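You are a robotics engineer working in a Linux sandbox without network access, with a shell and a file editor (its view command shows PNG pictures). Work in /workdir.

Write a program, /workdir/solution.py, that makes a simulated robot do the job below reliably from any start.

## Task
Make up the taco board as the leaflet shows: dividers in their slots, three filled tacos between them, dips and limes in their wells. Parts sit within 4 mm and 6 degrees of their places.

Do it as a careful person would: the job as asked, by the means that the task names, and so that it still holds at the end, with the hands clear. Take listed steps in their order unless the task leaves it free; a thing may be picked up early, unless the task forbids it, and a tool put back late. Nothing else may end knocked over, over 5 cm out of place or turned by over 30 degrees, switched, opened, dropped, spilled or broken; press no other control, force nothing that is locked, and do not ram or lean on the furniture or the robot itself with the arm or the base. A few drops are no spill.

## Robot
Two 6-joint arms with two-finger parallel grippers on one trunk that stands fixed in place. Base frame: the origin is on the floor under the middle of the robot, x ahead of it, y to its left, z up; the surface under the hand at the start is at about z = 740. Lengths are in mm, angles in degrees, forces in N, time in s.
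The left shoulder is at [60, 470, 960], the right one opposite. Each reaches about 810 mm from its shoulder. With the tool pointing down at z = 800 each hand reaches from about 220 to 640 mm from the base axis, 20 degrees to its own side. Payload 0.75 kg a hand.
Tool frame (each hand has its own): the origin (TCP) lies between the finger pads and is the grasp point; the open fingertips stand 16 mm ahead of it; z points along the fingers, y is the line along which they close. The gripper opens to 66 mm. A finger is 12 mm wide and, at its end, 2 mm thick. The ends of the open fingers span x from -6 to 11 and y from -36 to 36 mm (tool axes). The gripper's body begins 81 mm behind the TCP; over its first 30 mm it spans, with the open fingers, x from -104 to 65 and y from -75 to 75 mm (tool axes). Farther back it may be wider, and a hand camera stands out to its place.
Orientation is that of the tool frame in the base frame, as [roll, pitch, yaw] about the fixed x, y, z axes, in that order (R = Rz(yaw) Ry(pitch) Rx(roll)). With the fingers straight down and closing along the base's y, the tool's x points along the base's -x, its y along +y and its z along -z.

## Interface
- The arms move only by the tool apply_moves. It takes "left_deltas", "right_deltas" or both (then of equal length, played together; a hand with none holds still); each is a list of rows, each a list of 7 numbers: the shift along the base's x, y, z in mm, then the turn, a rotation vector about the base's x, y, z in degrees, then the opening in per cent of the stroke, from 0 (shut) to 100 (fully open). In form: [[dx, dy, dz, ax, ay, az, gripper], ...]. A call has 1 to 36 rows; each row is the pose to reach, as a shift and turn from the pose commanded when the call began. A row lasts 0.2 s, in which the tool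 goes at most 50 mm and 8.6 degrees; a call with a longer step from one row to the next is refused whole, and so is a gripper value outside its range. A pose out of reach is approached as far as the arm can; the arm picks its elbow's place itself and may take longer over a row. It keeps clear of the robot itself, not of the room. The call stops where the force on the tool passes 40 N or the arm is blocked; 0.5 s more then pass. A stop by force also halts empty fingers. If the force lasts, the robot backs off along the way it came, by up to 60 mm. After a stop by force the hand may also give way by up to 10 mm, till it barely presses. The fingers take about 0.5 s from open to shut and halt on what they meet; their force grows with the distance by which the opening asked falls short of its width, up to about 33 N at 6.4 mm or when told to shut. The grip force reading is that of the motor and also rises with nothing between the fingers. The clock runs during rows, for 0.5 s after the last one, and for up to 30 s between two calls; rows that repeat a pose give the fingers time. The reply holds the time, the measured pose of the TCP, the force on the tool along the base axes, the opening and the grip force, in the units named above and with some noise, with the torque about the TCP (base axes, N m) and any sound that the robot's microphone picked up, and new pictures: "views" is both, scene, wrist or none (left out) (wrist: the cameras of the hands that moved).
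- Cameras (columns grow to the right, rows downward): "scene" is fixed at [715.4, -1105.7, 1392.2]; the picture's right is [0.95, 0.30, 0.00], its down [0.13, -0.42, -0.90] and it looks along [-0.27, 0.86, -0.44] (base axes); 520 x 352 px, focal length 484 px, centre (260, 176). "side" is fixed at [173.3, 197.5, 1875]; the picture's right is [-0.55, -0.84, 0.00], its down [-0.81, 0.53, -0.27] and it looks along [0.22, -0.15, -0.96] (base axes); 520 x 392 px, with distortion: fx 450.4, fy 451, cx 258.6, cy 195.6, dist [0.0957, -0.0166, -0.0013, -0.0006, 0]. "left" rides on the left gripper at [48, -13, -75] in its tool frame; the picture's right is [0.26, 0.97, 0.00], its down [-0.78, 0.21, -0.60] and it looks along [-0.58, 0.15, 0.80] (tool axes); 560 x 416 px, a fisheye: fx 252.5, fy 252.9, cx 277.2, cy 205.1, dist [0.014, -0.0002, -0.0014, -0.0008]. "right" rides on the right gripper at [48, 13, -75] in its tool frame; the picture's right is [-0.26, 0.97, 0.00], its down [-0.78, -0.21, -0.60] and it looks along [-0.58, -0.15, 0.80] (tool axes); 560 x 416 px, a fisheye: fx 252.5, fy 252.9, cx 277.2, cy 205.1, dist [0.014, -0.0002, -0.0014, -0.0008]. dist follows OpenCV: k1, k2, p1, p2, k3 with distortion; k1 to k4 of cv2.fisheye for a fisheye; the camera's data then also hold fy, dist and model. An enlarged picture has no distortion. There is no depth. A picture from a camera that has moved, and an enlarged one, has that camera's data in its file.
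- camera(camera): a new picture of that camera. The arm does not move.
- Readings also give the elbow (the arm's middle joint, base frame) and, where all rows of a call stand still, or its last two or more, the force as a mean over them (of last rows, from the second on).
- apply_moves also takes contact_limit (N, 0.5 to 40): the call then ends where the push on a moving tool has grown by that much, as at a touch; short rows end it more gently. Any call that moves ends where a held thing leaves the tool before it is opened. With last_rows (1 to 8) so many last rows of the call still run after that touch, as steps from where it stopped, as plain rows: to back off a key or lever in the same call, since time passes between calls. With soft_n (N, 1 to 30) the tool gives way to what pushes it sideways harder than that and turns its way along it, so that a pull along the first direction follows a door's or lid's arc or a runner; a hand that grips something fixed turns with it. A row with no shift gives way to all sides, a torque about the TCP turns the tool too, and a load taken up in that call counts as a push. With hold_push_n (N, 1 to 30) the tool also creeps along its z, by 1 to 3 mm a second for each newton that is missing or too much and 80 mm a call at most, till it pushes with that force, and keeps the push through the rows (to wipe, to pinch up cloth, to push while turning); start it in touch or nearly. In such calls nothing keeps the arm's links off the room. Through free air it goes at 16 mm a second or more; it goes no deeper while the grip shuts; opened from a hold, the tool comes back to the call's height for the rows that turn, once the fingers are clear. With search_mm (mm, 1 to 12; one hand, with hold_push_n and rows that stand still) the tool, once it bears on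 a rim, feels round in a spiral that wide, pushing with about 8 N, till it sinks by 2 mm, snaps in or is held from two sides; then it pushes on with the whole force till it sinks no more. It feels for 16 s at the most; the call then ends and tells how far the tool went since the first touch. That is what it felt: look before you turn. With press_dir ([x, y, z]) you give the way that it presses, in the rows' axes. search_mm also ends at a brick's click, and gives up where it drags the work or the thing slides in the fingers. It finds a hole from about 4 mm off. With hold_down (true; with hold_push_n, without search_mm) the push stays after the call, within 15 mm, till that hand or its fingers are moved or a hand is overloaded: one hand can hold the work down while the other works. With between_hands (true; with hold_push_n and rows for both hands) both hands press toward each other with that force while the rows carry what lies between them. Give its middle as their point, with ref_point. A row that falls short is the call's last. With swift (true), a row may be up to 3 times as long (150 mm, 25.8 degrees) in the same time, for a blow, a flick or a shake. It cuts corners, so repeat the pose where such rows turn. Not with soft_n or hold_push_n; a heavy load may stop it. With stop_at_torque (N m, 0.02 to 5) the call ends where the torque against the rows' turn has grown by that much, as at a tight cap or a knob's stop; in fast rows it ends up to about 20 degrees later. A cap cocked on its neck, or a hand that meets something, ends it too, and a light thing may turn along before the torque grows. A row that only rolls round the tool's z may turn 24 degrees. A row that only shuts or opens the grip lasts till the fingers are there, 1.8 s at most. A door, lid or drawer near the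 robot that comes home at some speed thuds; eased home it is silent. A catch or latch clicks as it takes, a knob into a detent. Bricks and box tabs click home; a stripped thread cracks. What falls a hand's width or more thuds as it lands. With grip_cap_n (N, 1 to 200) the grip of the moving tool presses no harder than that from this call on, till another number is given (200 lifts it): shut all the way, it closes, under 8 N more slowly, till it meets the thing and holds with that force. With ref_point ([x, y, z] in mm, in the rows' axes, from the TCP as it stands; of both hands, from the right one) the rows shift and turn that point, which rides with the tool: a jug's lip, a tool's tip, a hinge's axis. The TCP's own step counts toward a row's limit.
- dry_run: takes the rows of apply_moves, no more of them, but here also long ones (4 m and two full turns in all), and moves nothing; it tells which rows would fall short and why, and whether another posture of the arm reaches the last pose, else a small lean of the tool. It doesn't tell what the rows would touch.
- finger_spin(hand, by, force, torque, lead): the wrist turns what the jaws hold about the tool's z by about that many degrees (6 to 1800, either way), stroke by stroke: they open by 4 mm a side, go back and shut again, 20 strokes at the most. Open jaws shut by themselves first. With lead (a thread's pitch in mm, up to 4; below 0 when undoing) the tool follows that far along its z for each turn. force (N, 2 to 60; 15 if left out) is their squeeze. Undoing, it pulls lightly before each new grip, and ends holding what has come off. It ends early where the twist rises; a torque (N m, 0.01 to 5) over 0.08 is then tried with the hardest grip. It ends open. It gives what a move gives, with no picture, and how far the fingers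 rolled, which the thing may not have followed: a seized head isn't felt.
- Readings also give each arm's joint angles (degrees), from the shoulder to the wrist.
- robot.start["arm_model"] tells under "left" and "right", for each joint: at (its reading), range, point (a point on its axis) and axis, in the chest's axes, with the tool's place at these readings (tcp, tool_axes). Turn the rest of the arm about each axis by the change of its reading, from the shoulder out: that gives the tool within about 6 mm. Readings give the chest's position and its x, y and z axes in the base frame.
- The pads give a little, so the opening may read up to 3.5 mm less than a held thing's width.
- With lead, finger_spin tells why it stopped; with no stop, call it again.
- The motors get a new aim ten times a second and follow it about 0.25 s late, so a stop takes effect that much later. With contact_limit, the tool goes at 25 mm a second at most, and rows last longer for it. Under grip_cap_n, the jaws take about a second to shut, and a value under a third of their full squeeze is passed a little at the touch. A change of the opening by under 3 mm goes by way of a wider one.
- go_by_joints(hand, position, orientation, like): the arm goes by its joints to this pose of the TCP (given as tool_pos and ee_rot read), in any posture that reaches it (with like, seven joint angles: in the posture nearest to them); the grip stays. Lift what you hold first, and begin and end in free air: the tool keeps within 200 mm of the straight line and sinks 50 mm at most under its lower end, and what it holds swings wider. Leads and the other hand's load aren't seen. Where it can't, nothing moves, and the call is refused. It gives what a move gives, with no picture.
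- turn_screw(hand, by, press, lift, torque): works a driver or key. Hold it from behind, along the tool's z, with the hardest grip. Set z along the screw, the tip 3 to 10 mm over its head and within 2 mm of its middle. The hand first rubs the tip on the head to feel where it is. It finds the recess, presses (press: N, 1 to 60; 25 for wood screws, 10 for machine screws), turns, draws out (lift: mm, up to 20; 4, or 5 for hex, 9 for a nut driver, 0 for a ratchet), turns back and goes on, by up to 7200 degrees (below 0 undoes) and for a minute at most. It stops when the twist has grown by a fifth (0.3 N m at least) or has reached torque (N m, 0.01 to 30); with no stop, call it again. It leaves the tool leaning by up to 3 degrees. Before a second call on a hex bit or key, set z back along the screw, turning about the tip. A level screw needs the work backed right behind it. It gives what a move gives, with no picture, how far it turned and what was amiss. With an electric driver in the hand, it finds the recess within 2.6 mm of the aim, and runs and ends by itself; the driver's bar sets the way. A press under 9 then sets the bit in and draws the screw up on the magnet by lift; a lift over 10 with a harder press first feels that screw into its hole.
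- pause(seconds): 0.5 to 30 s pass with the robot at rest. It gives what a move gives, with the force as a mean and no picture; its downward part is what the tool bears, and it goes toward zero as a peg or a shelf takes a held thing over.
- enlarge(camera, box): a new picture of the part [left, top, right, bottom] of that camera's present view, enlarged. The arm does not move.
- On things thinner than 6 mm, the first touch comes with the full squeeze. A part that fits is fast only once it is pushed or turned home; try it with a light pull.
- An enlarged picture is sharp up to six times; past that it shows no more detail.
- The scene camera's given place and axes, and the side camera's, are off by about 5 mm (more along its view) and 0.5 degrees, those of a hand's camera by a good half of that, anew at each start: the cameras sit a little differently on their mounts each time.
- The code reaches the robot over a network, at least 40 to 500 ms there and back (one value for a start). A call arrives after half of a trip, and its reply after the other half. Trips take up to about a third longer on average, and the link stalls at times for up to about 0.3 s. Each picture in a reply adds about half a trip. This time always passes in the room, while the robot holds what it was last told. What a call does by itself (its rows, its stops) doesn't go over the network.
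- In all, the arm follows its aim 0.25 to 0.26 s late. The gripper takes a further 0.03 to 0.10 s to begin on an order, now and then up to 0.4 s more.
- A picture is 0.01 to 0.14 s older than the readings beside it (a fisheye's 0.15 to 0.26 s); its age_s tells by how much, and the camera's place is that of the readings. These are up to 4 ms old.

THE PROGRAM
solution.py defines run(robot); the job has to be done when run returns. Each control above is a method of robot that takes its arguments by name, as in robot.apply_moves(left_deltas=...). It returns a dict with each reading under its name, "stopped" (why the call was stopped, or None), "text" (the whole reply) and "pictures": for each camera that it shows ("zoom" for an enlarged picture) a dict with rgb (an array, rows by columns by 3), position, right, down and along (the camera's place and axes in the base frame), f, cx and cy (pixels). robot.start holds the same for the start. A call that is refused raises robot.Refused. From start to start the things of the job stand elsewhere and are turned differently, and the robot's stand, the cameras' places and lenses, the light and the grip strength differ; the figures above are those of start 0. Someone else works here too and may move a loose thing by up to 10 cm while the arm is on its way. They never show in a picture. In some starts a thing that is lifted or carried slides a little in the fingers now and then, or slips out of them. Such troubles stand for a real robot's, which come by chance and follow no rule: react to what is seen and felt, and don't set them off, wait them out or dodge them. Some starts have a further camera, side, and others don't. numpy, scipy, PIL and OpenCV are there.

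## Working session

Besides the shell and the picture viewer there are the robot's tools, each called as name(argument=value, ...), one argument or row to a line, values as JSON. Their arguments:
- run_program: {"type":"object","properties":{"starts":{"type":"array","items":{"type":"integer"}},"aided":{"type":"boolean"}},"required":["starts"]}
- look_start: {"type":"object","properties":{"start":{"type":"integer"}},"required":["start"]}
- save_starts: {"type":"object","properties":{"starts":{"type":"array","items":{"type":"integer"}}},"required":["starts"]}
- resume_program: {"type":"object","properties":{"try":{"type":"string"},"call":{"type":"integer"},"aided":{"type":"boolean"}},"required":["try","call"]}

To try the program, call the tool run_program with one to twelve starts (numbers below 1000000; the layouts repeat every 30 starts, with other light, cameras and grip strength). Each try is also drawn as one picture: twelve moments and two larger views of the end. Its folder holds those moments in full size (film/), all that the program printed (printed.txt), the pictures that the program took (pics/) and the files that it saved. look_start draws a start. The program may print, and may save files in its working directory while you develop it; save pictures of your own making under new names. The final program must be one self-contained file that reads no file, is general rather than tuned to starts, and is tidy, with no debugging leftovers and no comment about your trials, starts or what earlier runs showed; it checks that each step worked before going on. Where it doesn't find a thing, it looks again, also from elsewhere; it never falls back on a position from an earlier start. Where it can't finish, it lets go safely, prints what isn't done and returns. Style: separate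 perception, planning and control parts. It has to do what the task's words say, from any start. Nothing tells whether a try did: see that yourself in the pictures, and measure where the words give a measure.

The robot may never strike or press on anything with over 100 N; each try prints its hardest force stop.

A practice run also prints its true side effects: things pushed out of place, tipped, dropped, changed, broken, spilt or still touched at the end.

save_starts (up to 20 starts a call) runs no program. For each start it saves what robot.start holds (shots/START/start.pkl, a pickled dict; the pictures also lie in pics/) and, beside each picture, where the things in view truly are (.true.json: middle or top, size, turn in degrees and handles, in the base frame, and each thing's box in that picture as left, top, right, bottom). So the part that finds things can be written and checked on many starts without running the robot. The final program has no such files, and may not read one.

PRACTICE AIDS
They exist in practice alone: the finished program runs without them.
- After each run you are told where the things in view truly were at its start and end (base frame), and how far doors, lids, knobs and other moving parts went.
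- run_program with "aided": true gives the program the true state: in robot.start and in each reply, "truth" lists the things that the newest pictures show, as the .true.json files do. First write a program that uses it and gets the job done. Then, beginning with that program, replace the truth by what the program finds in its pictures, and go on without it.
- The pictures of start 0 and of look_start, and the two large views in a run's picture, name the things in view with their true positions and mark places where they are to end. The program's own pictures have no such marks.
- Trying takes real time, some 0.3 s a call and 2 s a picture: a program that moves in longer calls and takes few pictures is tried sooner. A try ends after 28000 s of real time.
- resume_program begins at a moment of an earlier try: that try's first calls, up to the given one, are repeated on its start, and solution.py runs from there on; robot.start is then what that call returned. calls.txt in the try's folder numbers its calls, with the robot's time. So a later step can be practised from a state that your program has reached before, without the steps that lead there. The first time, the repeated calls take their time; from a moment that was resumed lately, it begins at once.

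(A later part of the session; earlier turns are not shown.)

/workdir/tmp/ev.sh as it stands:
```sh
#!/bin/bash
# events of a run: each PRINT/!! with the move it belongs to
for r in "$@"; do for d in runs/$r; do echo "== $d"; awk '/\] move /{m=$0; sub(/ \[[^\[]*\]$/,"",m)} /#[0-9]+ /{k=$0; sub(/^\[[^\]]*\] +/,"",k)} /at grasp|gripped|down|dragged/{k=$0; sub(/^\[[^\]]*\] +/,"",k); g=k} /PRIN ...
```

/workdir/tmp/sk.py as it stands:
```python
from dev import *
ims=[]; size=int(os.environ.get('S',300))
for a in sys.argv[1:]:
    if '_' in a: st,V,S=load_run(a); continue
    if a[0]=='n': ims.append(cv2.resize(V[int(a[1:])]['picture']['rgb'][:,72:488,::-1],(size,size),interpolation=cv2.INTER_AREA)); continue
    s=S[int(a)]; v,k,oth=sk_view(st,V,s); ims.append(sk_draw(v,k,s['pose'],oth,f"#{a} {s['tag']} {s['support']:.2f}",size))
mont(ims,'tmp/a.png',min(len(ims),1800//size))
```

```bash
cd /workdir; W=150 N=24 tmp/ev.sh '016_*'
```

```text
== runs/016_start32
[321 1134s] move lime right relay 0.72 60.0 [450.8 -308.1 744. ] [350. 0. 740.] [15. 0. -8.]
 [323 1141s] the lime has shifted. <#207 locate lime [3. -1.9 -0.3 0. 0. 0. ] 0.33 0.62 1.0>
[390 1349s] move lime left final 0.26 60.0 [460.7 75.4 760.2] [458.2 77.7 754.5] [-135. -0. -8.]
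 [392 1357s] the lime has shifted. <#253 locate lime [1.9 4. -0.5 10.8 -6.2 -0.6] 0.44 0.91 1.0>
[416 1428s] move cream dip right final 0.57 66.0 [459.3 -427.4 740. ] [472.4 -9.2 753.8] [-0. 0. -8.]
 [429 1482s] The taco board is made up. <#345 locate cream dip [-1.1 -0.3 -0.1 -0. -0. 0. ] 0.79 0.74 0.72>
 [429 1482s] end; wall 1992.1 cpu 77.45 <#345 locate cream dip [-1.1 -0.3 -0.1 -0. -0. 0. ] 0.79 0.74 0.72>
== runs/016_start33
[325 1231s] move salsa dip right final 0.76 66.0 [260.6 -254.6 744. ] [486.5 -20.5 753.7] [105. 0. -16.]
 [330 1250s] !! stopped in row 20 (right hand): the held thing left the tool; the commanded pose is now the measured one <gripped 51.7 [-0.9 0.7 -1. ]
 [334 1265s] the salsa dip slipped out of the fingers. <gripped 51.7 [-0.9 0.7 -1. ]>
[336 1276s] move salsa dip right final 0.65 66.0 [303.6 -201.3 744. ] [486.5 -20.5 753.7] [-0. 0. -16.]
 [343 1299s] the fingers missed the salsa dip. <at grasp [6.5 2.1 23.3] [-1.2 -2.9 0.1]>
[343 1299s] move salsa dip right final 0.66 66.0 [304.6 -203.1 744. ] [486.5 -20.5 753.7] [90. 0. -16.]
 [346 1311s] the right arm was held up on its way. <#235 locate salsa dip [-2.1 2.4 -0.4 0. -0. -0. ] 0.58 0.32 1.0>
[346 1311s] move salsa dip right final 0.67 66.0 [302.5 -200.7 744. ] [486.5 -20.5 753.7] [45. -0. -8.]
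 [353 1334s] the fingers missed the salsa dip. <at grasp [6.7 2.1 23.4] [-1.5 -2.6 0.1]>
[353 1334s] move salsa dip right final 0.76 66.0 [303.8 -202.2 744. ] [486.5 -20.5 753.7] [135. 0. -16.]
 [360 1358s] the fingers missed the salsa dip. <at grasp [4.2 2.5 23.6] [-1.2 -2.5 0.3]>
[360 1358s] move salsa dip right final 0.8 66.0 [301.7 -200.8 744. ] [486.5 -20.5 753.7] [-45. 0. -16.]
 [364 1376s] the right arm was held up on its way. <#242 locate salsa dip [2.5 -2.9 -0.1 -0. -0. -0. ] 0.6 0.53 1.0>
[364 1376s] move salsa dip right final 1.0 66.0 [304.2 -203.7 744. ] [486.5 -20.5 753.7] [180. 0. -16.]
 [372 1408s] the fingers missed the salsa dip. <at grasp [4.2 1.4 22.9] [-1. -2.5 0. ]>
[372 1408s] move salsa dip right final 1.04 66.0 [300.9 -202.1 744. ] [486.5 -20.5 753.7] [-90. 0. -16.]
 [380 1442s] the fingers missed the salsa dip. <at grasp [5.3 1.7 23.9] [-1. -2.7 -0.1]>
[380 1442s] move salsa dip right final 1.36 66.0 [302.4 -204.5 744. ] [486.5 -20.5 753.7] [15. 0. 16.]
 [387 1467s] the fingers missed the salsa dip. <at grasp [6.1 1.8 22.7] [-1.2 -2.8 0.2]>
[387 1467s] move salsa dip right final 1.37 66.0 [302.9 -202.3 744. ] [486.5 -20.5 753.7] [75. 0. 16.]
 [394 1490s] the fingers missed the salsa dip. <at grasp [7.7 5.4 23.4] [-1.3 -3.1 0.3]>
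[394 1490s] move cream dip right final 0.26 66.0 [435.2 -325.2 744. ] [369. -31.1 753.7] [15. 0. -8.]
 [401 1513s] the fingers missed the cream dip. <at grasp [6. 1.7 17.6] [-0.9 -2.3 -0.2]>
[401 1513s] move cream dip right final 0.31 66.0 [432.9 -322.2 744. ] [369. -31.1 753.7] [60. 0. 0.]
== runs/016_start34
[35 161s] move divider left final 0.27 32.0 [407.2 501.6 744. ] [540.8 284.1 753.8] [-0. 0. 0.]
 [86 278s] the divider does not go down into its place. <PRINT Looking again: the divider does not go down into its place.>
[176 569s] move meat left drag 16.09 8.0 [666.4 67.6 740. ] [646.4 67.6 740. ] [-105. 0. -46.]
 [183 606s] the meat is not where it was expected. <#108 locate meat [0.2 1.7 -0. -0. -0. 0.5] 0.31 0.21 0.77>
[190 643s] move meat left relay 14.87 56.0 [644.8 65.3 740. ] [508.9 103.5 764. ] [-145. 8. -41.]
 [191 664s] the meat is not where it was expected. <#111 locate meat [1.8 -2.6 0.2 -0. 0. -1.9] 0.27 0.25 0.77>
[191 664s] move meat left drag 17.07 8.0 [669. 66.3 740. ] [699. 118.2 740. ] [-135. 0. -46.]
 [198 704s] the meat is not where it was expected. <#113 locate meat [-7.6 7.6 0.1 0. -0. 2.3] 0.17 -0.16 1.0>
[206 748s] move meat left final 2.31 39.0 [512.6 101.3 764. ] [542.1 249.9 766.9] [180. 0. -8.]
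 [214 773s] no meat is in sight and in reach. <#128 locate meat [-0.6 1.1 -0.2 -0. -0. 0.2] 0.62 0.43 1.0>
 [227 838s] no meat is in sight and in reach. <#128 locate meat [-0.6 1.1 -0.2 -0. -0. 0.2] 0.62 0.43 1.0>
 [240 902s] no meat is in sight and in reach. <#128 locate meat [-0.6 1.1 -0.2 -0. -0. 0.2] 0.62 0.43 1.0>
 [253 970s] no meat is in sight and in reach. <#128 locate meat [-0.6 1.1 -0.2 -0. -0. 0.2] 0.62 0.43 1.0>
 [266 1040s] no meat is in sight and in reach. <#128 locate meat [-0.6 1.1 -0.2 -0. -0. 0.2] 0.62 0.43 1.0>
 [279 1103s] no meat is in sight and in reach. <#128 locate meat [-0.6 1.1 -0.2 -0. -0. 0.2] 0.62 0.43 1.0>
 [292 1171s] no meat is in sight and in reach. <#128 locate meat [-0.6 1.1 -0.2 -0. -0. 0.2] 0.62 0.43 1.0>
 [305 1241s] no meat is in sight and in reach. <#128 locate meat [-0.6 1.1 -0.2 -0. -0. 0.2] 0.62 0.43 1.0>
 [318 1306s] no meat is in sight and in reach. <#128 locate meat [-0.6 1.1 -0.2 -0. -0. 0.2] 0.62 0.43 1.0>
 [331 1376s] no meat is in sight and in reach. <#128 locate meat [-0.6 1.1 -0.2 -0. -0. 0.2] 0.62 0.43 1.0>
 [347 1465s] Not in place: meat, cheese, cheese, cheese, tomato slice, avocado slice, tomato slice, lime, lime, salsa dip, cream dip. <#158 locate mea
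 [347 1465s] end; wall 2204.28 cpu 351.29 <#158 locate meat [0.5 0. 0. -0. -0. 0.3] 0.57 0.14 1.0>
== runs/016_start37
[171 583s] move meat right relay 4.43 41.0 [624. -244.9 740. ] [319. 66.1 764. ] [0. -8. -8.]
 [173 593s] the meat is not where it was expected. <#108 locate meat [12.5 8.9 0.1 -0. -0. 3.1] 0.08 -0.05 0.81>
[229 780s] move tomato slice right relay 4.7 56.0 [279.1 -157.9 744. ] [318.8 52.8 764. ] [-145. 0. -8.]
 [236 811s] the tomato slice slipped out of the fingers. <gripped 24.6 [-2. -1.3 -1.5]>
[238 820s] move tomato slice right relay 3.42 39.0 [288.3 -153.4 744. ] [318.8 52.8 764. ] [180. 0. -8.]
 [243 836s] the fingers missed the tomato slice. <at grasp [1.4 1.8 9.8] [0.6 -0.5 -0. ]>
[243 836s] move tomato slice right relay 2.34 39.0 [291.5 -146.9 744. ] [329.5 -19.5 764. ] [-0. 0. 8.]
 [249 860s] the fingers missed the tomato slice. <at grasp [1.3 1.3 8.9] [-0.3 0.5 -0.2]>
[249 860s] move tomato slice right relay 3.78 39.0 [289.6 -144.7 744. ] [331.5 88.5 764. ] [180. 0. -30.]
 [254 881s] the fingers missed the tomato slice. <at grasp [3.3 3.3 11.5] [0.6 -0.9 -1.1]>
[254 881s] move tomato slice right relay 4.99 30.0 [295.8 -141.6 744. ] [341.2 -31.7 764. ] [180. 0. 16.]
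 [258 895s] the fingers missed the tomato slice. <at grasp [-0.8 1.9 8.8] [0.3 0.1 0.4]>
[258 895s] move tomato slice right relay 6.83 30.0 [293.4 -140.7 744. ] [342.8 52.3 764. ] [-0. 0. -16.]
 [260 907s] the tomato slice is not where it was expected. <#173 locate tomato slice [-1. -0.1 0. 0. -0. 0.3] 0.42 0.03 0.94>
[263 922s] move tomato slice right relay 3.97 30.0 [293.9 -140.7 744. ] [342.8 52.3 764. ] [180. 0. -24.]
 [267 936s] the fingers missed the tomato slice. <at grasp [2.4 4.3 11.4] [1.1 -0.9 -0.6]>
[267 936s] move tomato slice right relay 4.83 56.0 [298. -137.4 744. ] [318.8 52.8 764. ] [-145. 0. -8.]
 [272 955s] the fingers missed the tomato slice. <at grasp [1.9 1.2 10. ] [0.2 -0.9 0. ]>
[272 955s] move tomato slice right relay 5.25 46.0 [270.9 -430.2 740. ] [341.2 -31.7 764. ] [162. 8. 0.]
 [273 962s] the tomato slice has shifted. <#180 locate tomato slice [-0.7 9.4 0.1 -0. -0. -8.6] 0.59 0.85 1.0>
[282 992s] move avocado slice right relay 1.93 39.0 [285.4 -232. 744. ] [330.8 52.5 764. ] [-0. 0. -8.]
 [283 1000s] the avocado slice is not where it was expected. <#185 locate avocado slice [-8.3 -4.4 0. -0. -0. 3.4] 0.09 -0.16 1.0>
[313 1096s] move tomato slice left final 0.16 0.0 [439.8 9.2 797.6] [437.7 8.8 798.6] [-45. 0. -8.]
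 [322 1128s] Not in place: tomato slice, lime, lime, salsa dip, cream dip. <#267 locate tomato slice [-0.3 0.3 -0. -0. -0. 0.2] 0.71 0.87 1.0>
== runs/016_start39
[63 256s] move divider left relay 2.16 32.0 [409. 413.6 744. ] [350. 0. 740.] [-0. 0. 0.]
 [72 287s] the divider is not where it was expected. <#32 locate divider [-0.9 0.1 -0.2 0. -0. 1.4] 0.24 0.04 1.0>
 [87 352s] no divider is in sight and in reach. <#32 locate divider [-0.9 0.1 -0.2 0. -0. 1.4] 0.24 0.04 1.0>
 [100 411s] no divider is in sight and in reach. <#32 locate divider [-0.9 0.1 -0.2 0. -0. 1.4] 0.24 0.04 1.0>
 [113 470s] no divider is in sight and in reach. <#32 locate divider [-0.9 0.1 -0.2 0. -0. 1.4] 0.24 0.04 1.0>
 [126 530s] no divider is in sight and in reach. <#32 locate divider [-0.9 0.1 -0.2 0. -0. 1.4] 0.24 0.04 1.0>
 [139 589s] no divider is in sight and in reach. <#32 locate divider [-0.9 0.1 -0.2 0. -0. 1.4] 0.24 0.04 1.0>
 [152 648s] no divider is in sight and in reach. <#32 locate divider [-0.9 0.1 -0.2 0. -0. 1.4] 0.24 0.04 1.0>
 [165 707s] no divider is in sight and in reach. <#32 locate divider [-0.9 0.1 -0.2 0. -0. 1.4] 0.24 0.04 1.0>
 [178 766s] no divider is in sight and in reach. <#32 locate divider [-0.9 0.1 -0.2 0. -0. 1.4] 0.24 0.04 1.0>
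 [191 824s] no divider is in sight and in reach. <#32 locate divider [-0.9 0.1 -0.2 0. -0. 1.4] 0.24 0.04 1.0>
 [207 905s] Not in place: divider, shell, shell, shell, meat, meat, meat, cheese, cheese, cheese, tomato slice, avocado slice, tomato slice, lime, lim
 [207 905s] end; wall 1167.63 cpu 102.47 <#44 locate divider [0.3 -0.5 0.1 -0. 0. -0.4] 0.7 0.38 0.64>
== runs/016_start42
[229 814s] move tomato slice left final 1.53 39.0 [264.8 -60.3 740. ] [456.5 198.8 798.4] [-0. 0. 0.]
 [236 839s] !! stopped in row 23 (left hand): the held thing left the tool; the commanded pose is now the measured one <gripped 22.1 [1. -1.5 -2.9]>
 [238 845s] the tomato slice slipped out of the fingers. <gripped 22.1 [1. -1.5 -2.9]>
[238 845s] move tomato slice left final 1.49 39.0 [270.3 -53.1 740. ] [456.5 198.8 798.4] [-0. 0. 0.]
 [245 865s] the fingers missed the tomato slice. <at grasp [1.1 -5.2 8.7] [1.1 0.8 -0. ]>
[245 865s] move tomato slice left final 1.7 39.0 [269.5 -53.7 740. ] [456.5 198.8 798.4] [180. 0. 0.]
 [253 890s] the fingers missed the tomato slice. <at grasp [2.7 -8.9 21.6] [0.1 -0.1 -0.1]>
[348 1205s] move lime right final 0.45 60.0 [413. -322.7 744. ] [350.8 62.6 754.4] [15. 0. -8.]
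 [361 1248s] the lime can't be placed as it is held. <#232 held-slid lime [-1.4 -0.6 3.5 0. 0.4 0. ] 0.67 0.91 0.6>
[408 1385s] move cream dip right final 0.29 66.0 [318.7 -293.3 744. ] [366.1 -23.2 754.2] [30. 0. 0.]
 [414 1403s] !! stopped in row 18 (right hand): the held thing left the tool; the commanded pose is now the measured one <gripped 51.4 [-0.4 0.1 -1.7]
 [418 1416s] the cream dip slipped out of the fingers. <gripped 51.4 [-0.4 0.1 -1.7]>
[418 1416s] move cream dip right final 0.28 66.0 [349.7 -258.2 744. ] [366.1 -23.2 754.2] [30. 0. 0.]
 [425 1436s] the fingers missed the cream dip. <at grasp [8.1 2.9 22.6] [-0. -3.2 -0.7]>
[425 1436s] move cream dip right final 0.32 66.0 [349.1 -258.9 744. ] [366.1 -23.2 754.2] [75. 0. 0.]
 [432 1458s] the fingers missed the cream dip. <at grasp [6.6 5.8 22.1] [-0. -3.2 -0.3]>
[432 1458s] move cream dip right final 0.35 66.0 [348.7 -257.6 744. ] [366.1 -23.2 754.2] [-15. 0. 0.]
 [439 1480s] the fingers missed the cream dip. <at grasp [4.8 2.2 21. ] [-0.2 -3. -0.5]>
[439 1480s] move cream dip right final 0.46 66.0 [348.8 -259.6 744. ] [366.1 -23.2 754.2] [120. 0. 0.]
 [447 1506s] the fingers missed the cream dip. <at grasp [3.4 4.2 21.4] [-0.2 -3.3 -0.4]>
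[447 1506s] move cream dip right final 0.51 66.0 [348.1 -257.7 744. ] [366.1 -23.2 754.2] [-60. 0. 0.]
 [455 1533s] the fingers missed the cream dip. <at grasp [4.5 2.3 20.2] [-0.1 -3. -0.4]>
[455 1533s] move cream dip right final 0.7 66.0 [348.4 -260.5 744. ] [366.1 -23.2 754.2] [165. 0. 0.]
 [463 1563s] the fingers missed the cream dip. <at grasp [3.2 4.4 22.3] [-0.1 -2.9 -0.5]>
== runs/016_start49
[249 1020s] move lime left final 3.99 60.0 [334.9 -219.3 744. ] [369. 209.5 754.3] [-75. 0. -54.]
 [250 1028s] the lime has shifted. <#182 locate lime [9.8 -12.2 -0.1 0. 0. 0. ] 0.36 0.65 1.0>
[251 1037s] move lime right final 4.03 60.0 [344.6 -231.4 744. ] [369. 209.5 754.3] [135. 0. -54.]
 [253 1047s] the lime is not where it was expected. <#183 locate lime [4.4 1.3 -0. 0. -0. 0. ] 0.15 0.15 1.0>
[255 1059s] move lime left final 3.72 60.0 [332.6 -218.8 744. ] [369. 209.5 754.3] [-75. 0. -50.]
 [256 1067s] the lime has shifted. <#184 locate lime [8.4 -7.6 0.7 -0. -0. 0. ] 0.32 0.75 1.0>
[257 1077s] move lime right final 4.03 60.0 [341. -226.4 744. ] [369. 209.5 754.3] [135. 0. -54.]
 [259 1086s] the lime has shifted. <#185 locate lime [-15. 12.2 -0.3 0. 0. -0. ] 0.31 0.79 1.0>
[259 1086s] move lime right final 4.24 60.0 [326.1 -214.2 744. ] [369. 209.5 754.3] [165. 0. -54.]
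 [261 1095s] the lime is not where it was expected. <#187 locate lime [-7.1 0.6 0. -0. -0. 0. ] 0.24 0.54 1.0>
[265 1118s] move lime left final 3.7 60.0 [333.8 -217.8 744. ] [369. 209.5 754.3] [-75. 0. -50.]
 [266 1126s] the lime has shifted. <#188 locate lime [5.9 -8.9 0.8 -0. -0. -0. ] 0.32 0.79 1.0>
[267 1135s] move lime right final 4.03 60.0 [339.7 -226.7 744. ] [369. 209.5 754.3] [135. 0. -54.]
 [269 1146s] the lime has shifted. <#189 locate lime [-15.1 13.6 -0.3 0. 0. -0. ] 0.34 0.77 1.0>
[269 1146s] move lime right final 4.23 60.0 [324.6 -213.2 744. ] [369. 209.5 754.3] [165. 0. -54.]
 [281 1200s] the board is not where it was. <#194 held lime [1. -1.1 0.3 0.1 0.1 -0. ] 0.6 0.57 0.63>
[286 1227s] move lime right final 4.19 60.0 [318.7 -217.4 744. ] [368.9 209.2 754. ] [165. 0. -54.]
 [288 1238s] the lime has shifted. <#195 locate lime [-7.9 1. -0.3 0. -0. 0. ] 0.29 0.65 1.0>
[290 1251s] move lime left final 3.54 60.0 [310.9 -216.4 744. ] [368.9 209.2 754. ] [-60. 0. -46.]
 [292 1260s] the lime is not where it was expected. <#196 locate lime [2.6 3.4 0. -0. -0. 0. ] 0.16 0.2 1.0>
[293 1271s] move lime right final 0.63 60.0 [325.8 -221.5 744. ] [361.9 73.4 754. ] [90. 0. -16.]
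 [294 1277s] the lime has shifted. <#197 locate lime [-8.4 6.6 0.2 0. 0. -0. ] 0.3 0.75 1.0>
[294 1277s] move lime right final 0.63 60.0 [317.4 -214.9 744. ] [361.9 73.4 754. ] [-0. 0. -16.]
 [296 1289s] the lime is not where it was expected. <#199 locate lime [2. -1.7 -0.2 -0. 0. -0. ] 0.23 0.72 1.0>
== runs/016_start57
[94 374s] move shell left final 0.28 65.0 [469.9 564.1 744. ] [447. 111.8 764.3] [180. 0. -8.]
 [96 382s] the shell is not where it was expected. <#58 locate shell [-21.4 -6.8 -0.1 0. -0. -6.2] 0.08 -0.0 1.0>
[192 738s] move cheese left relay 21.69 46.0 [199.1 -169.7 740. ] [515.2 407.7 744. ] [145. -8. -46.]
 [194 762s] !! left hand out of reach, approached as far as the arm can: row 4 (row 4: the arm would meet the robot's body; short by 14.0 mm and 0.0 d
 [195 765s] the left arm was held up on its way. <#140 locate cheese [-5.1 -0.6 -0.2 -0. 0. 0.2] 0.47 0.55 1.0>
[196 787s] move cheese right drag 18.11 8.0 [199.8 -174.7 740. ] [199.8 -314.7 740. ] [-90. 0. 16.]
 [199 799s] !! right hand out of reach, approached as far as the arm can: row 7 (row 7: the arm would meet the robot's body; short by 8.0 mm and 0.0 d
 [200 801s] the right arm was held up on its way. <#141 locate cheese [5.3 0.3 0.5 0. -0. -0. ] 0.65 0.72 0.94>
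[208 844s] move cheese right relay 15.97 46.0 [201.9 -308.7 740. ] [406.1 24.3 764.4] [145. -8. -41.]
 [210 865s] !! right hand out of reach, approached as far as the arm can: row 5 (row 5: the arm would meet the robot's body; short by 6.0 mm and 0.0 d
 [211 868s] the right arm was held up on its way. <#144 locate cheese [-1.4 0.9 -0.5 -0. 0. -0.3] 0.55 0.7 0.86>
[211 868s] move cheese right relay 18.19 46.0 [201. -310.1 740. ] [331.9 173.5 764.4] [35. 8. -41.]
 [213 891s] !! right hand out of reach, approached as far as the arm can: row 15 (row 15: the arm would meet the robot's body; short by 1.0 mm and 4.0
 [214 894s] the right arm was held up on its way. <#144 locate cheese [-1.4 0.9 -0.5 -0. 0. -0.3] 0.55 0.7 0.86>
[214 894s] move cheese right relay 19.07 46.0 [201. -310.1 740. ] [406.1 24.3 764.4] [-35. 8. 40.]
 [216 911s] !! right hand out of reach, approached as far as the arm can: row 5 (row 5: the arm would meet the robot's body; short by 12.0 mm and 0.0 
 [217 914s] the right arm was held up on its way. <#145 locate cheese [1.6 -0.4 0.4 -0. 0. 0.5] 0.51 0.83 1.0>
[217 914s] move cheese right relay 18.92 46.0 [201.4 -308.6 740. ] [406.1 24.3 764.4] [145. -8. -41.]
 [220 938s] !! right hand out of reach, approached as far as the arm can: row 5 (row 5: the arm would meet the robot's body; short by 5.0 mm and 0.0 d
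 [221 941s] the right arm was held up on its way. <#146 locate cheese [-2. 0.5 -0.3 -0. 0. -0.3] 0.54 0.78 0.83>
[221 941s] move cheese right relay 20.48 46.0 [200.9 -310.5 740. ] [406.9 36.2 764.4] [-145. -8. 40.]
 [223 960s] !! right hand out of reach, approached as far as the arm can: row 3 (row 3: the arm would meet the robot's body; short by 7.0 mm and 0.0 d
 [224 963s] the right arm was held up on its way. <#147 locate cheese [1.8 -0.6 -0.2 0. 0. -0.7] 0.46 0.9 1.0>
[224 963s] move cheese right relay 19.58 46.0 [201.5 -308.7 740. ] [405.3 12.3 764.4] [-35. 8. 40.]
== runs/016_start90
[268 905s] move avocado slice left final 2.68 39.0 [262.8 -70. 740. ] [487.3 133.9 797.9] [180. 0. -16.]
 [270 914s] the avocado slice has shifted. <#199 locate avocado slice [-2.8 0. -0.1 -0. -0. 0. ] 0.45 0.71 1.0>
[271 922s] move avocado slice right relay 3.3 45.0 [264.3 -76.9 740. ] [370.2 20.7 763.9] [18. 0. 0.]
 [272 928s] the avocado slice has shifted. <#200 locate avocado slice [8. 3.7 0.1 -0. 0. 0.3] 0.64 0.85 1.0>
[307 1054s] move lime right final 3.47 60.0 [354.4 -420.5 740. ] [378.4 199. 754.6] [-90. 0. -46.]
 [309 1064s] the lime has shifted. <#232 locate lime [3.8 -5.9 -0.1 0. -0. 0. ] 0.27 0.59 1.0>
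[309 1064s] move lime right final 3.47 60.0 [307. -313.6 744. ] [378.4 199. 754.6] [-60. 0. -46.]
 [311 1072s] the lime has shifted. <#234 locate lime [4.2 -4.1 0.1 0. -0. 0. ] 0.28 0.58 1.0>
[311 1072s] move lime right final 3.66 60.0 [317. -320.7 744. ] [378.4 199. 754.6] [-90. 0. -46.]
 [312 1076s] the lime has shifted. <#235 locate lime [-6.9 2.6 0.1 0. -0. -0. ] 0.37 0.6 1.0>
[312 1076s] move lime right final 3.69 60.0 [355.3 -430.4 740. ] [378.4 199. 754.6] [105. 0. -46.]
 [314 1093s] the lime has shifted. <#236 locate lime [-4.5 16.3 0.4 0. 0. 0. ] 0.28 0.87 1.0>
[314 1093s] move lime right final 3.7 60.0 [350.8 -414.1 740. ] [378.4 199. 754.6] [-60. 0. -46.]
 [316 1109s] the lime has shifted. <#237 locate lime [4.8 -11. 0.4 -0. -0. 0. ] 0.41 0.85 1.0>
[316 1109s] move lime right final 3.71 60.0 [310.1 -318.1 744. ] [378.4 199. 754.6] [120. 0. -46.]
 [318 1125s] the lime has shifted. <#238 locate lime [-2. 9.7 0.5 0. 0. -0. ] 0.26 0.76 1.0>
[318 1125s] move lime right final 3.76 60.0 [355.6 -425.1 740. ] [378.4 199. 754.6] [-120. 0. -46.]
 [321 1143s] the lime has shifted. <#239 locate lime [-6.1 1.9 0.5 0. 0. -0. ] 0.31 0.78 1.0>
[321 1143s] move lime right final 3.99 60.0 [308.1 -308.4 744. ] [378.4 199. 754.6] [150. 0. -46.]
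 [324 1163s] the lime is not where it was expected. <#240 locate lime [-2.3 1.9 -0.3 -0. -0. 0. ] 0.2 0.64 1.0>
[324 1163s] move lime right final 3.46 60.0 [309.8 -311.2 744. ] [378.4 199. 754.6] [-60. 0. -46.]
 [326 1180s] the lime has shifted. <#241 locate lime [3. -6.3 0.5 -0. -0. -0. ] 0.43 0.88 1.0>
[326 1180s] move lime right final 3.68 60.0 [312.8 -317.4 744. ] [378.4 199. 754.6] [-105. 0. -46.]
 [328 1188s] the lime is not where it was expected. <#243 locate lime [2.8 -1. 0.5 0. -0. 0. ] 0.22 0.31 1.0>
== runs/016_start91
[154 558s] move cheese left final 3.03 33.0 [215. 18.2 740. ] [422.2 264.9 786.7] [180. 0. -16.]
 [156 569s] !! left hand out of reach, approached as far as the arm can: row 6 (row 6: the arm would meet the robot's body; short by 9.0 mm and 0.0 de
 [157 572s] the left arm was held up on its way. <#104 locate cheese [-1.7 -0.6 0.6 -0. 0. -0.2] 0.61 0.91 1.0>
[157 572s] move cheese left final 4.02 33.0 [214.6 16.4 740. ] [422.2 264.9 786.7] [-0. 0. 16.]
 [160 586s] !! left hand out of reach, approached as far as the arm can: row 6 (row 6: the arm would meet the robot's body; short by 6.0 mm and 0.0 de
 [161 588s] the left arm was held up on its way. <#105 locate cheese [1.6 0.5 0.5 0. -0. -0.2] 0.62 0.91 1.0>
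[223 796s] move tomato slice left final 5.14 39.0 [235.7 266.9 740. ] [422.2 264.6 799. ] [180. 0. 24.]
 [225 802s] !! left hand out of reach, approached as far as the arm can: row 7 (row 7: the arm would meet the robot's body; short by 8.0 mm and 0.0 de
 [226 805s] the left arm was held up on its way. <#153 locate tomato slice [-1. 1.4 0.2 -0. -0. -0.1] 0.57 0.93 1.0>
[226 805s] move tomato slice left final 8.47 39.0 [234.7 265.5 740. ] [422.2 264.6 799. ] [-0. 0. -30.]
 [232 825s] !! left hand out of reach, approached as far as the arm can: row 5 (row 5: the arm would meet the robot's body; short by 4.0 mm and 0.0 de
[241 852s] move avocado slice left final 1.18 39.0 [279.9 -93.1 744. ] [418.2 196.4 797.8] [-0. 0. -8.]
 [242 857s] the avocado slice has shifted. <#165 locate avocado slice [6.6 3.6 -0.1 -0. 0. -0.4] 0.6 0.86 1.0>
[251 894s] move tomato slice right relay 17.09 51.0 [197.2 -258.1 740. ] [393.1 26.4 764.3] [145. 0. 40.]
 [252 898s] the tomato slice has shifted. <#177 locate tomato slice [-5.3 -7.2 0. 0. -0. 0.2] 0.42 0.67 1.0>
 [252 898s] no tomato slice is in sight and in reach. <#177 locate tomato slice [-5.3 -7.2 0. 0. -0. 0.2] 0.42 0.67 1.0>
 [264 948s] no tomato slice is in sight and in reach. <#177 locate tomato slice [-5.3 -7.2 0. 0. -0. 0.2] 0.42 0.67 1.0>
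[278 1013s] move tomato slice right relay 19.85 47.0 [194.2 -254. 740. ] [393.1 26.4 764.3] [145. 8. 40.]
 [280 1019s] !! right hand out of reach, approached as far as the arm can: row 5 (row 5: the arm would meet the robot's body; short by 14.0 mm and 1.0
 [281 1022s] the right arm was held up on its way. <#178 locate tomato slice [-1.3 -3.6 0. -0. -0. 2.4] 0.34 0.72 1.0>
 [281 1022s] no tomato slice is in sight and in reach. <#178 locate tomato slice [-1.3 -3.6 0. -0. -0. 2.4] 0.34 0.72 1.0>
[294 1081s] move tomato slice right relay 18.31 51.0 [196.5 -258.5 740. ] [393.3 38.4 764.3] [-35. 8. -50.]
 [296 1094s] the tomato slice has shifted. <#179 locate tomato slice [-1.1 -8.8 0.2 -0. -0. 0.4] 0.46 0.47 0.94>
[305 1132s] move tomato slice right relay 18.82 51.0 [196.6 -240.8 740. ] [324.1 195.7 764.3] [-35. 0. -46.]
```

```bash
cd /workdir && export OMP_NUM_THREADS=1 && awk '/move lime/{f=1} f' runs/016_start32/log.txt | grep -v "board board\|settle\|opened" | sed -e 's/  */ /g' | cut -c1-120 | head -90; S=360 python3 tmp/sk.py 016_start49 182 185 194 197 016_start32 207 208 253 016_start39 31 32 016_start37 173
```

```text
[321 1134s] move lime right relay 0.72 60.0 [ 450.8 -308.1 744. ] [350. 0. 740.] [15. 0. -8.] [ 1.1 0.3 15.4]
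[322 1138s] #206 locate lime [ 4.8 -1.4 -0.1 0. 0. -0. ] 0.46 0.94 1.0
[323 1141s] #207 locate lime [ 3. -1.9 -0.3 0. 0. 0. ] 0.33 0.62 1.0
[323 1141s] PRINT Looking again: the lime has shifted.
[323 1141s] move lime right relay 0.75 60.0 [ 385.1 -337.6 744. ] [350. -24. 740.] [15. 0. 0.] [ 0. 0. 15.]
[324 1149s] #208 locate lime [-0. -2.2 0.3 0. -0. -0. ] 0.43 0.86 1.0
[325 1152s] #209 locate lime [ 2.1 -0.2 0.3 -0. -0. -0. ] 0.37 0.64 1.0
[327 1156s] at grasp [ 0.6 -0.9 -0.8] [-0.2 0.1 -0.1]
[328 1158s] gripped 43.0 [-0. 0.1 -1.1]
[329 1164s] carried [ 0.9 -0.6 2. ] 43.0
[329 1164s] #210 held lime [-0.6 -0.7 -0.5 0. 0.3 -0. ] 0.45 0.51 0.7
[329 1164s] (slid [-1.1 -0.5 4.3 -0. -0.8 0. ] 0.57
[332 1172s] #211 locate lime [-1.1 -0.1 0.2 0. -0. 0. ] 0.34 0.82 1.0
[333 1179s] move lime left final 0.27 60.0 [350.9 -23.1 740. ] [458.2 213.2 753.5] [-105. 0. -8.] [-0.3 -1.1 15.4]
[334 1185s] #212 locate lime [-2.7 -3.4 0.3 0. 0. 0. ] 0.52 0.92 1.0
[335 1188s] #213 locate lime [ 0.3 1.3 0.9 -0. 0. -0. ] 0.53 0.87 1.0
[336 1190s] at grasp [-0.1 0.3 2. ] [-0.1 -0.1 -0.2]
[337 1193s] gripped 44.0 [-0.4 -0.6 0.4]
[338 1198s] carried [-1.4 -0.3 -1.4] 44.0
[338 1198s] #214 held lime [ 0. 0.5 0.1 0.1 -0.1 -0. ] 0.58 0.89 0.75
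[339 1201s] #216 held lime [ 0.1 0.1 0.2 0.1 -0.1 -0. ] 0.56 0.88 0.75
[341 1205s] above [-0.6 0.4 -0.4] [-0.2 0.1 0.1] drop 0.0
[342 1207s] down [-0.2 -0.7 1. ] [-0.2 -0.4 0.1]
[344 1212s] seat 0.42 [36.2 43.7 44.4 27.1 31.5 51.6 54.1]
[344 1212s] #219 locate lime [ 0. -0. -0.1 0. 0. -0. ] 0.53 0.67 1.0
[344 1212s] RESULT lime [2.6 1.5 4.8 0. ]
[344 1212s] move lime left final 0.25 60.0 [462.2 214. 758.5] [459.6 212.5 753.7] [-105. 0. 0.] [ 0. 0. 15.]
[345 1216s] #220 locate lime [-1. 0.1 0. 0. 0. 0. ] 0.58 0.5 1.0
[346 1219s] #221 locate lime [ 0. 0.6 -0.4 0. -0. -0. ] 0.49 0.82 1.0
[347 1221s] at grasp [-1.4 -0.6 -0.1] [-0.3 0.3 -0.2]
[348 1224s] gripped 44.3 [-1.5 -0.7 -1.1]
[349 1228s] carried [-1. 1.3 0.9] 44.4
[349 1228s] #222 held-slid lime [-3. -0.1 -3.4 0.1 4. 0. ] 0.52 0.89 0.7
[350 1231s] #224 held lime [ 0.2 0. 0.1 -0. 0.1 -0. ] 0.48 0.93 0.7
[351 1233s] above [-0.3 0.3 -0.8] [-0.1 0.4 0.2] drop 0.0
[352 1235s] down [ 0.7 -1.9 1.4] [-0.2 -0.2 0.2]
[354 1241s] seat 0.39 [18.8 45.4 21.7 20. 19.8 51.4 54.1]
[354 1241s] #227 locate lime [-0. -0. -0.2 0. 0. 0. ] 0.55 0.45 1.0
[354 1241s] RESULT lime [2. 1.1 4.9 0. ]
[354 1241s] move lime left final 0.25 60.0 [461.4 213.2 758.7] [459.4 212.1 753.8] [-105. 0. 0.] [ 0. 0. 15.]
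[355 1245s] #228 locate lime [-0.3 1.2 -0.1 0. 0. 0. ] 0.53 0.49 1.0
[356 1248s] #229 locate lime [ 0. 0.5 -0.6 0. -0. -0. ] 0.48 0.83 1.0
[357 1250s] at grasp [-0.7 0.4 0. ] [-0.2 0.1 -0. ]
[358 1252s] gripped 43.5 [-1.6 0.6 -1.3]
[359 1256s] carried [-0.7 0.9 0.3] 43.5
[359 1256s] #230 held-slid lime [-3.3 -0.2 -4. 0.1 5. -0. ] 0.53 0.88 0.69
[360 1259s] #232 held lime [ 0. 0.1 0. 0. 0.1 -0. ] 0.5 0.92 0.69
[360 1259s] above [-0.3 0.2 0.3] [-0.2 0.2 -0. ] drop 0.0
[361 1262s] down [ 0.7 -0.9 1.8] [-0.1 -0.1 -0. ]
[363 1267s] seat 0.38 [19.2 44. 22. 23.9 20.8 51. 50.4]
[363 1267s] #235 locate lime [-0. -0. -0.1 0. -0. -0. ] 0.52 0.28 1.0
[363 1267s] RESULT lime [ 0.6 -3.5 5.2 0. ]
[363 1267s] move lime left final 0.25 60.0 [459.7 208.5 759. ] [459.1 212. 753.8] [-105. 0. 0.] [ 0. 0. 15.]
[364 1271s] #236 locate lime [ 0.9 0.8 -0.1 0. -0. 0. ] 0.56 0.86 1.0
[365 1275s] #237 locate lime [ 0.5 0.8 -0.4 0. 0. 0. ] 0.41 0.83 1.0
[366 1277s] at grasp [ 1. 1.2 -0.3] [0. 0.1 0. ]
[367 1280s] gripped 43.5 [-0.1 1.7 -0.6]
[368 1284s] carried [ 0.1 -0.9 0.3] 43.5
[368 1284s] #238 held-slid lime [ 1.9 -0.9 -5.2 0.2 -5.9 -0. ] 0.54 0.9 0.73
[369 1288s] #240 held lime [ 0. -0. -0.1 0.1 -0. -0. ] 0.5 0.85 0.73
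[372 1293s] above [ 0.4 -0.3 0.7] [-0.1 -0.1 -0.2] drop 0.0
[373 1295s] down [0.6 0. 0.7] [ 0.1 -0.4 -0.3]
[375 1301s] seat 0.49 [20.9 44.6 18.7 20.2 23.7 54.6 53.2]
[375 1301s] #243 locate lime [-0.6 2.3 0.2 -0. 0. 0. ] 0.48 0.81 1.0
[375 1301s] RESULT lime [-2.7 0.3 -0.2 0. ]
[376 1305s] move lime right final 1.29 60.0 [ 458.7 -311.5 744. ] [458.7 76.2 754.2] [-30. 0. -24.] [ 2.8 -1.6 16.7]
[377 1309s] #244 locate lime [-1.7 -1.3 -0.2 -0. 0. -0. ] 0.47 0.94 1.0
[378 1312s] #245 locate lime [-0.7 -2.7 -0.1 -0. -0. 0. ] 0.25 0.66 1.0
[381 1317s] at grasp [-1.3 -0.5 -0.2] [-0.1 -0.1 -0. ]
[382 1320s] gripped 43.4 [-2.1 -0.7 -0.6]
[383 1327s] carried [-0.8 0.7 -2.2] 43.4
[383 1327s] #246 held-slid lime [-5.5 2.7 5. -0.1 2. 0. ] 0.64 0.97 0.65
[384 1330s] #248 held lime [-0.2 0.3 0.3 -0. -0. 0. ] 0.68 0.97 0.65
[386 1334s] above [0.2 0.3 1.4] [-0. -0. 0.2] drop 3.62
[387 1336s] down [ 0.5 0.8 -0. ] [-0. -0.2 -0. ]
[389 1342s] seat 0.33 [29.6 39.4 31.7 38.6 37.6 42.4 38.4]
[389 1342s] #251 locate lime [ 0. -0.1 -0.1 0. -0. 0. ] 0.43 0.95 1.0
[389 1342s] RESULT lime [ 2.5 -2.3 5.6 0. ]
[390 1349s] move lime left final 0.26 60.0 [460.7 75.4 760.2] [458.2 77.7 754.5] [-135. -0. -8.] [-0.8 -0.8 15.4]
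[391 1354s] #252 locate lime [ 2.1 0.1 -0.4 0. -0. 0. ] 0.45 0.92 1.0
[392 1357s] #253 locate lime [ 1.9 4. -0.5 10.8 -6.2 -0.6] 0.44 0.91 1.0
[392 1357s] PRINT Looking again: the lime has shifted.
[392 1357s] RESULT lime [-1.3 1.5 5.6 0. ]
[392 1357s] move lime left final 0.33 60.0 [456.9 79.2 760.2] [458.2 77.7 754.5] [-90. 0. -8.] [-0. -1.1 15.4]
[393 1361s] #254 locate lime [-2. 0.1 -0.4 0. 0. -0. ] 0.62 0.69 1.0
[394 1364s] #255 locate lime [ 0.2 0. -1.4 0. 0. -0. ] 0.56 0.81 1.0
[395 1366s] at grasp [-0.3 0.3 0.5] [ 0. -0.1 -0.1]
[396 1368s] gripped 44.0 [ 0.3 0.7 -1.7]
[397 1374s] carried [ 1.3 -0.8 1.8] 44.0
[397 1374s] #256 held-slid lime [-0.1 -0.5 -3.2 0.5 0.5 0. ] 0.58 0.87 0.76
```

```bash
cd /workdir && ls && wc -l src/* && cat build.sh
```

```text
__pycache__
build.sh
pics
runs
shots
solution.py
src
start0
tmp
   83 src/a_geometry.py
  168 src/b_things.py
   77 src/c_arm.py
  315 src/d_perception.py
  292 src/d_scene.py
  364 src/e_planning.py
  139 src/f_control.py
  201 src/f_hand.py
  138 src/g_job.py
   56 src/z_dev.py
 1833 total
#!/bin/bash
cd /workdir
if [ "$1" = final ]; then cat src/[a-y]_*.py | grep -v '#DEV' > solution.py; else cat src/[a-z]_*.py > solution.py; fi
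python3 -m py_compile solution.py && wc -l solution.py
```

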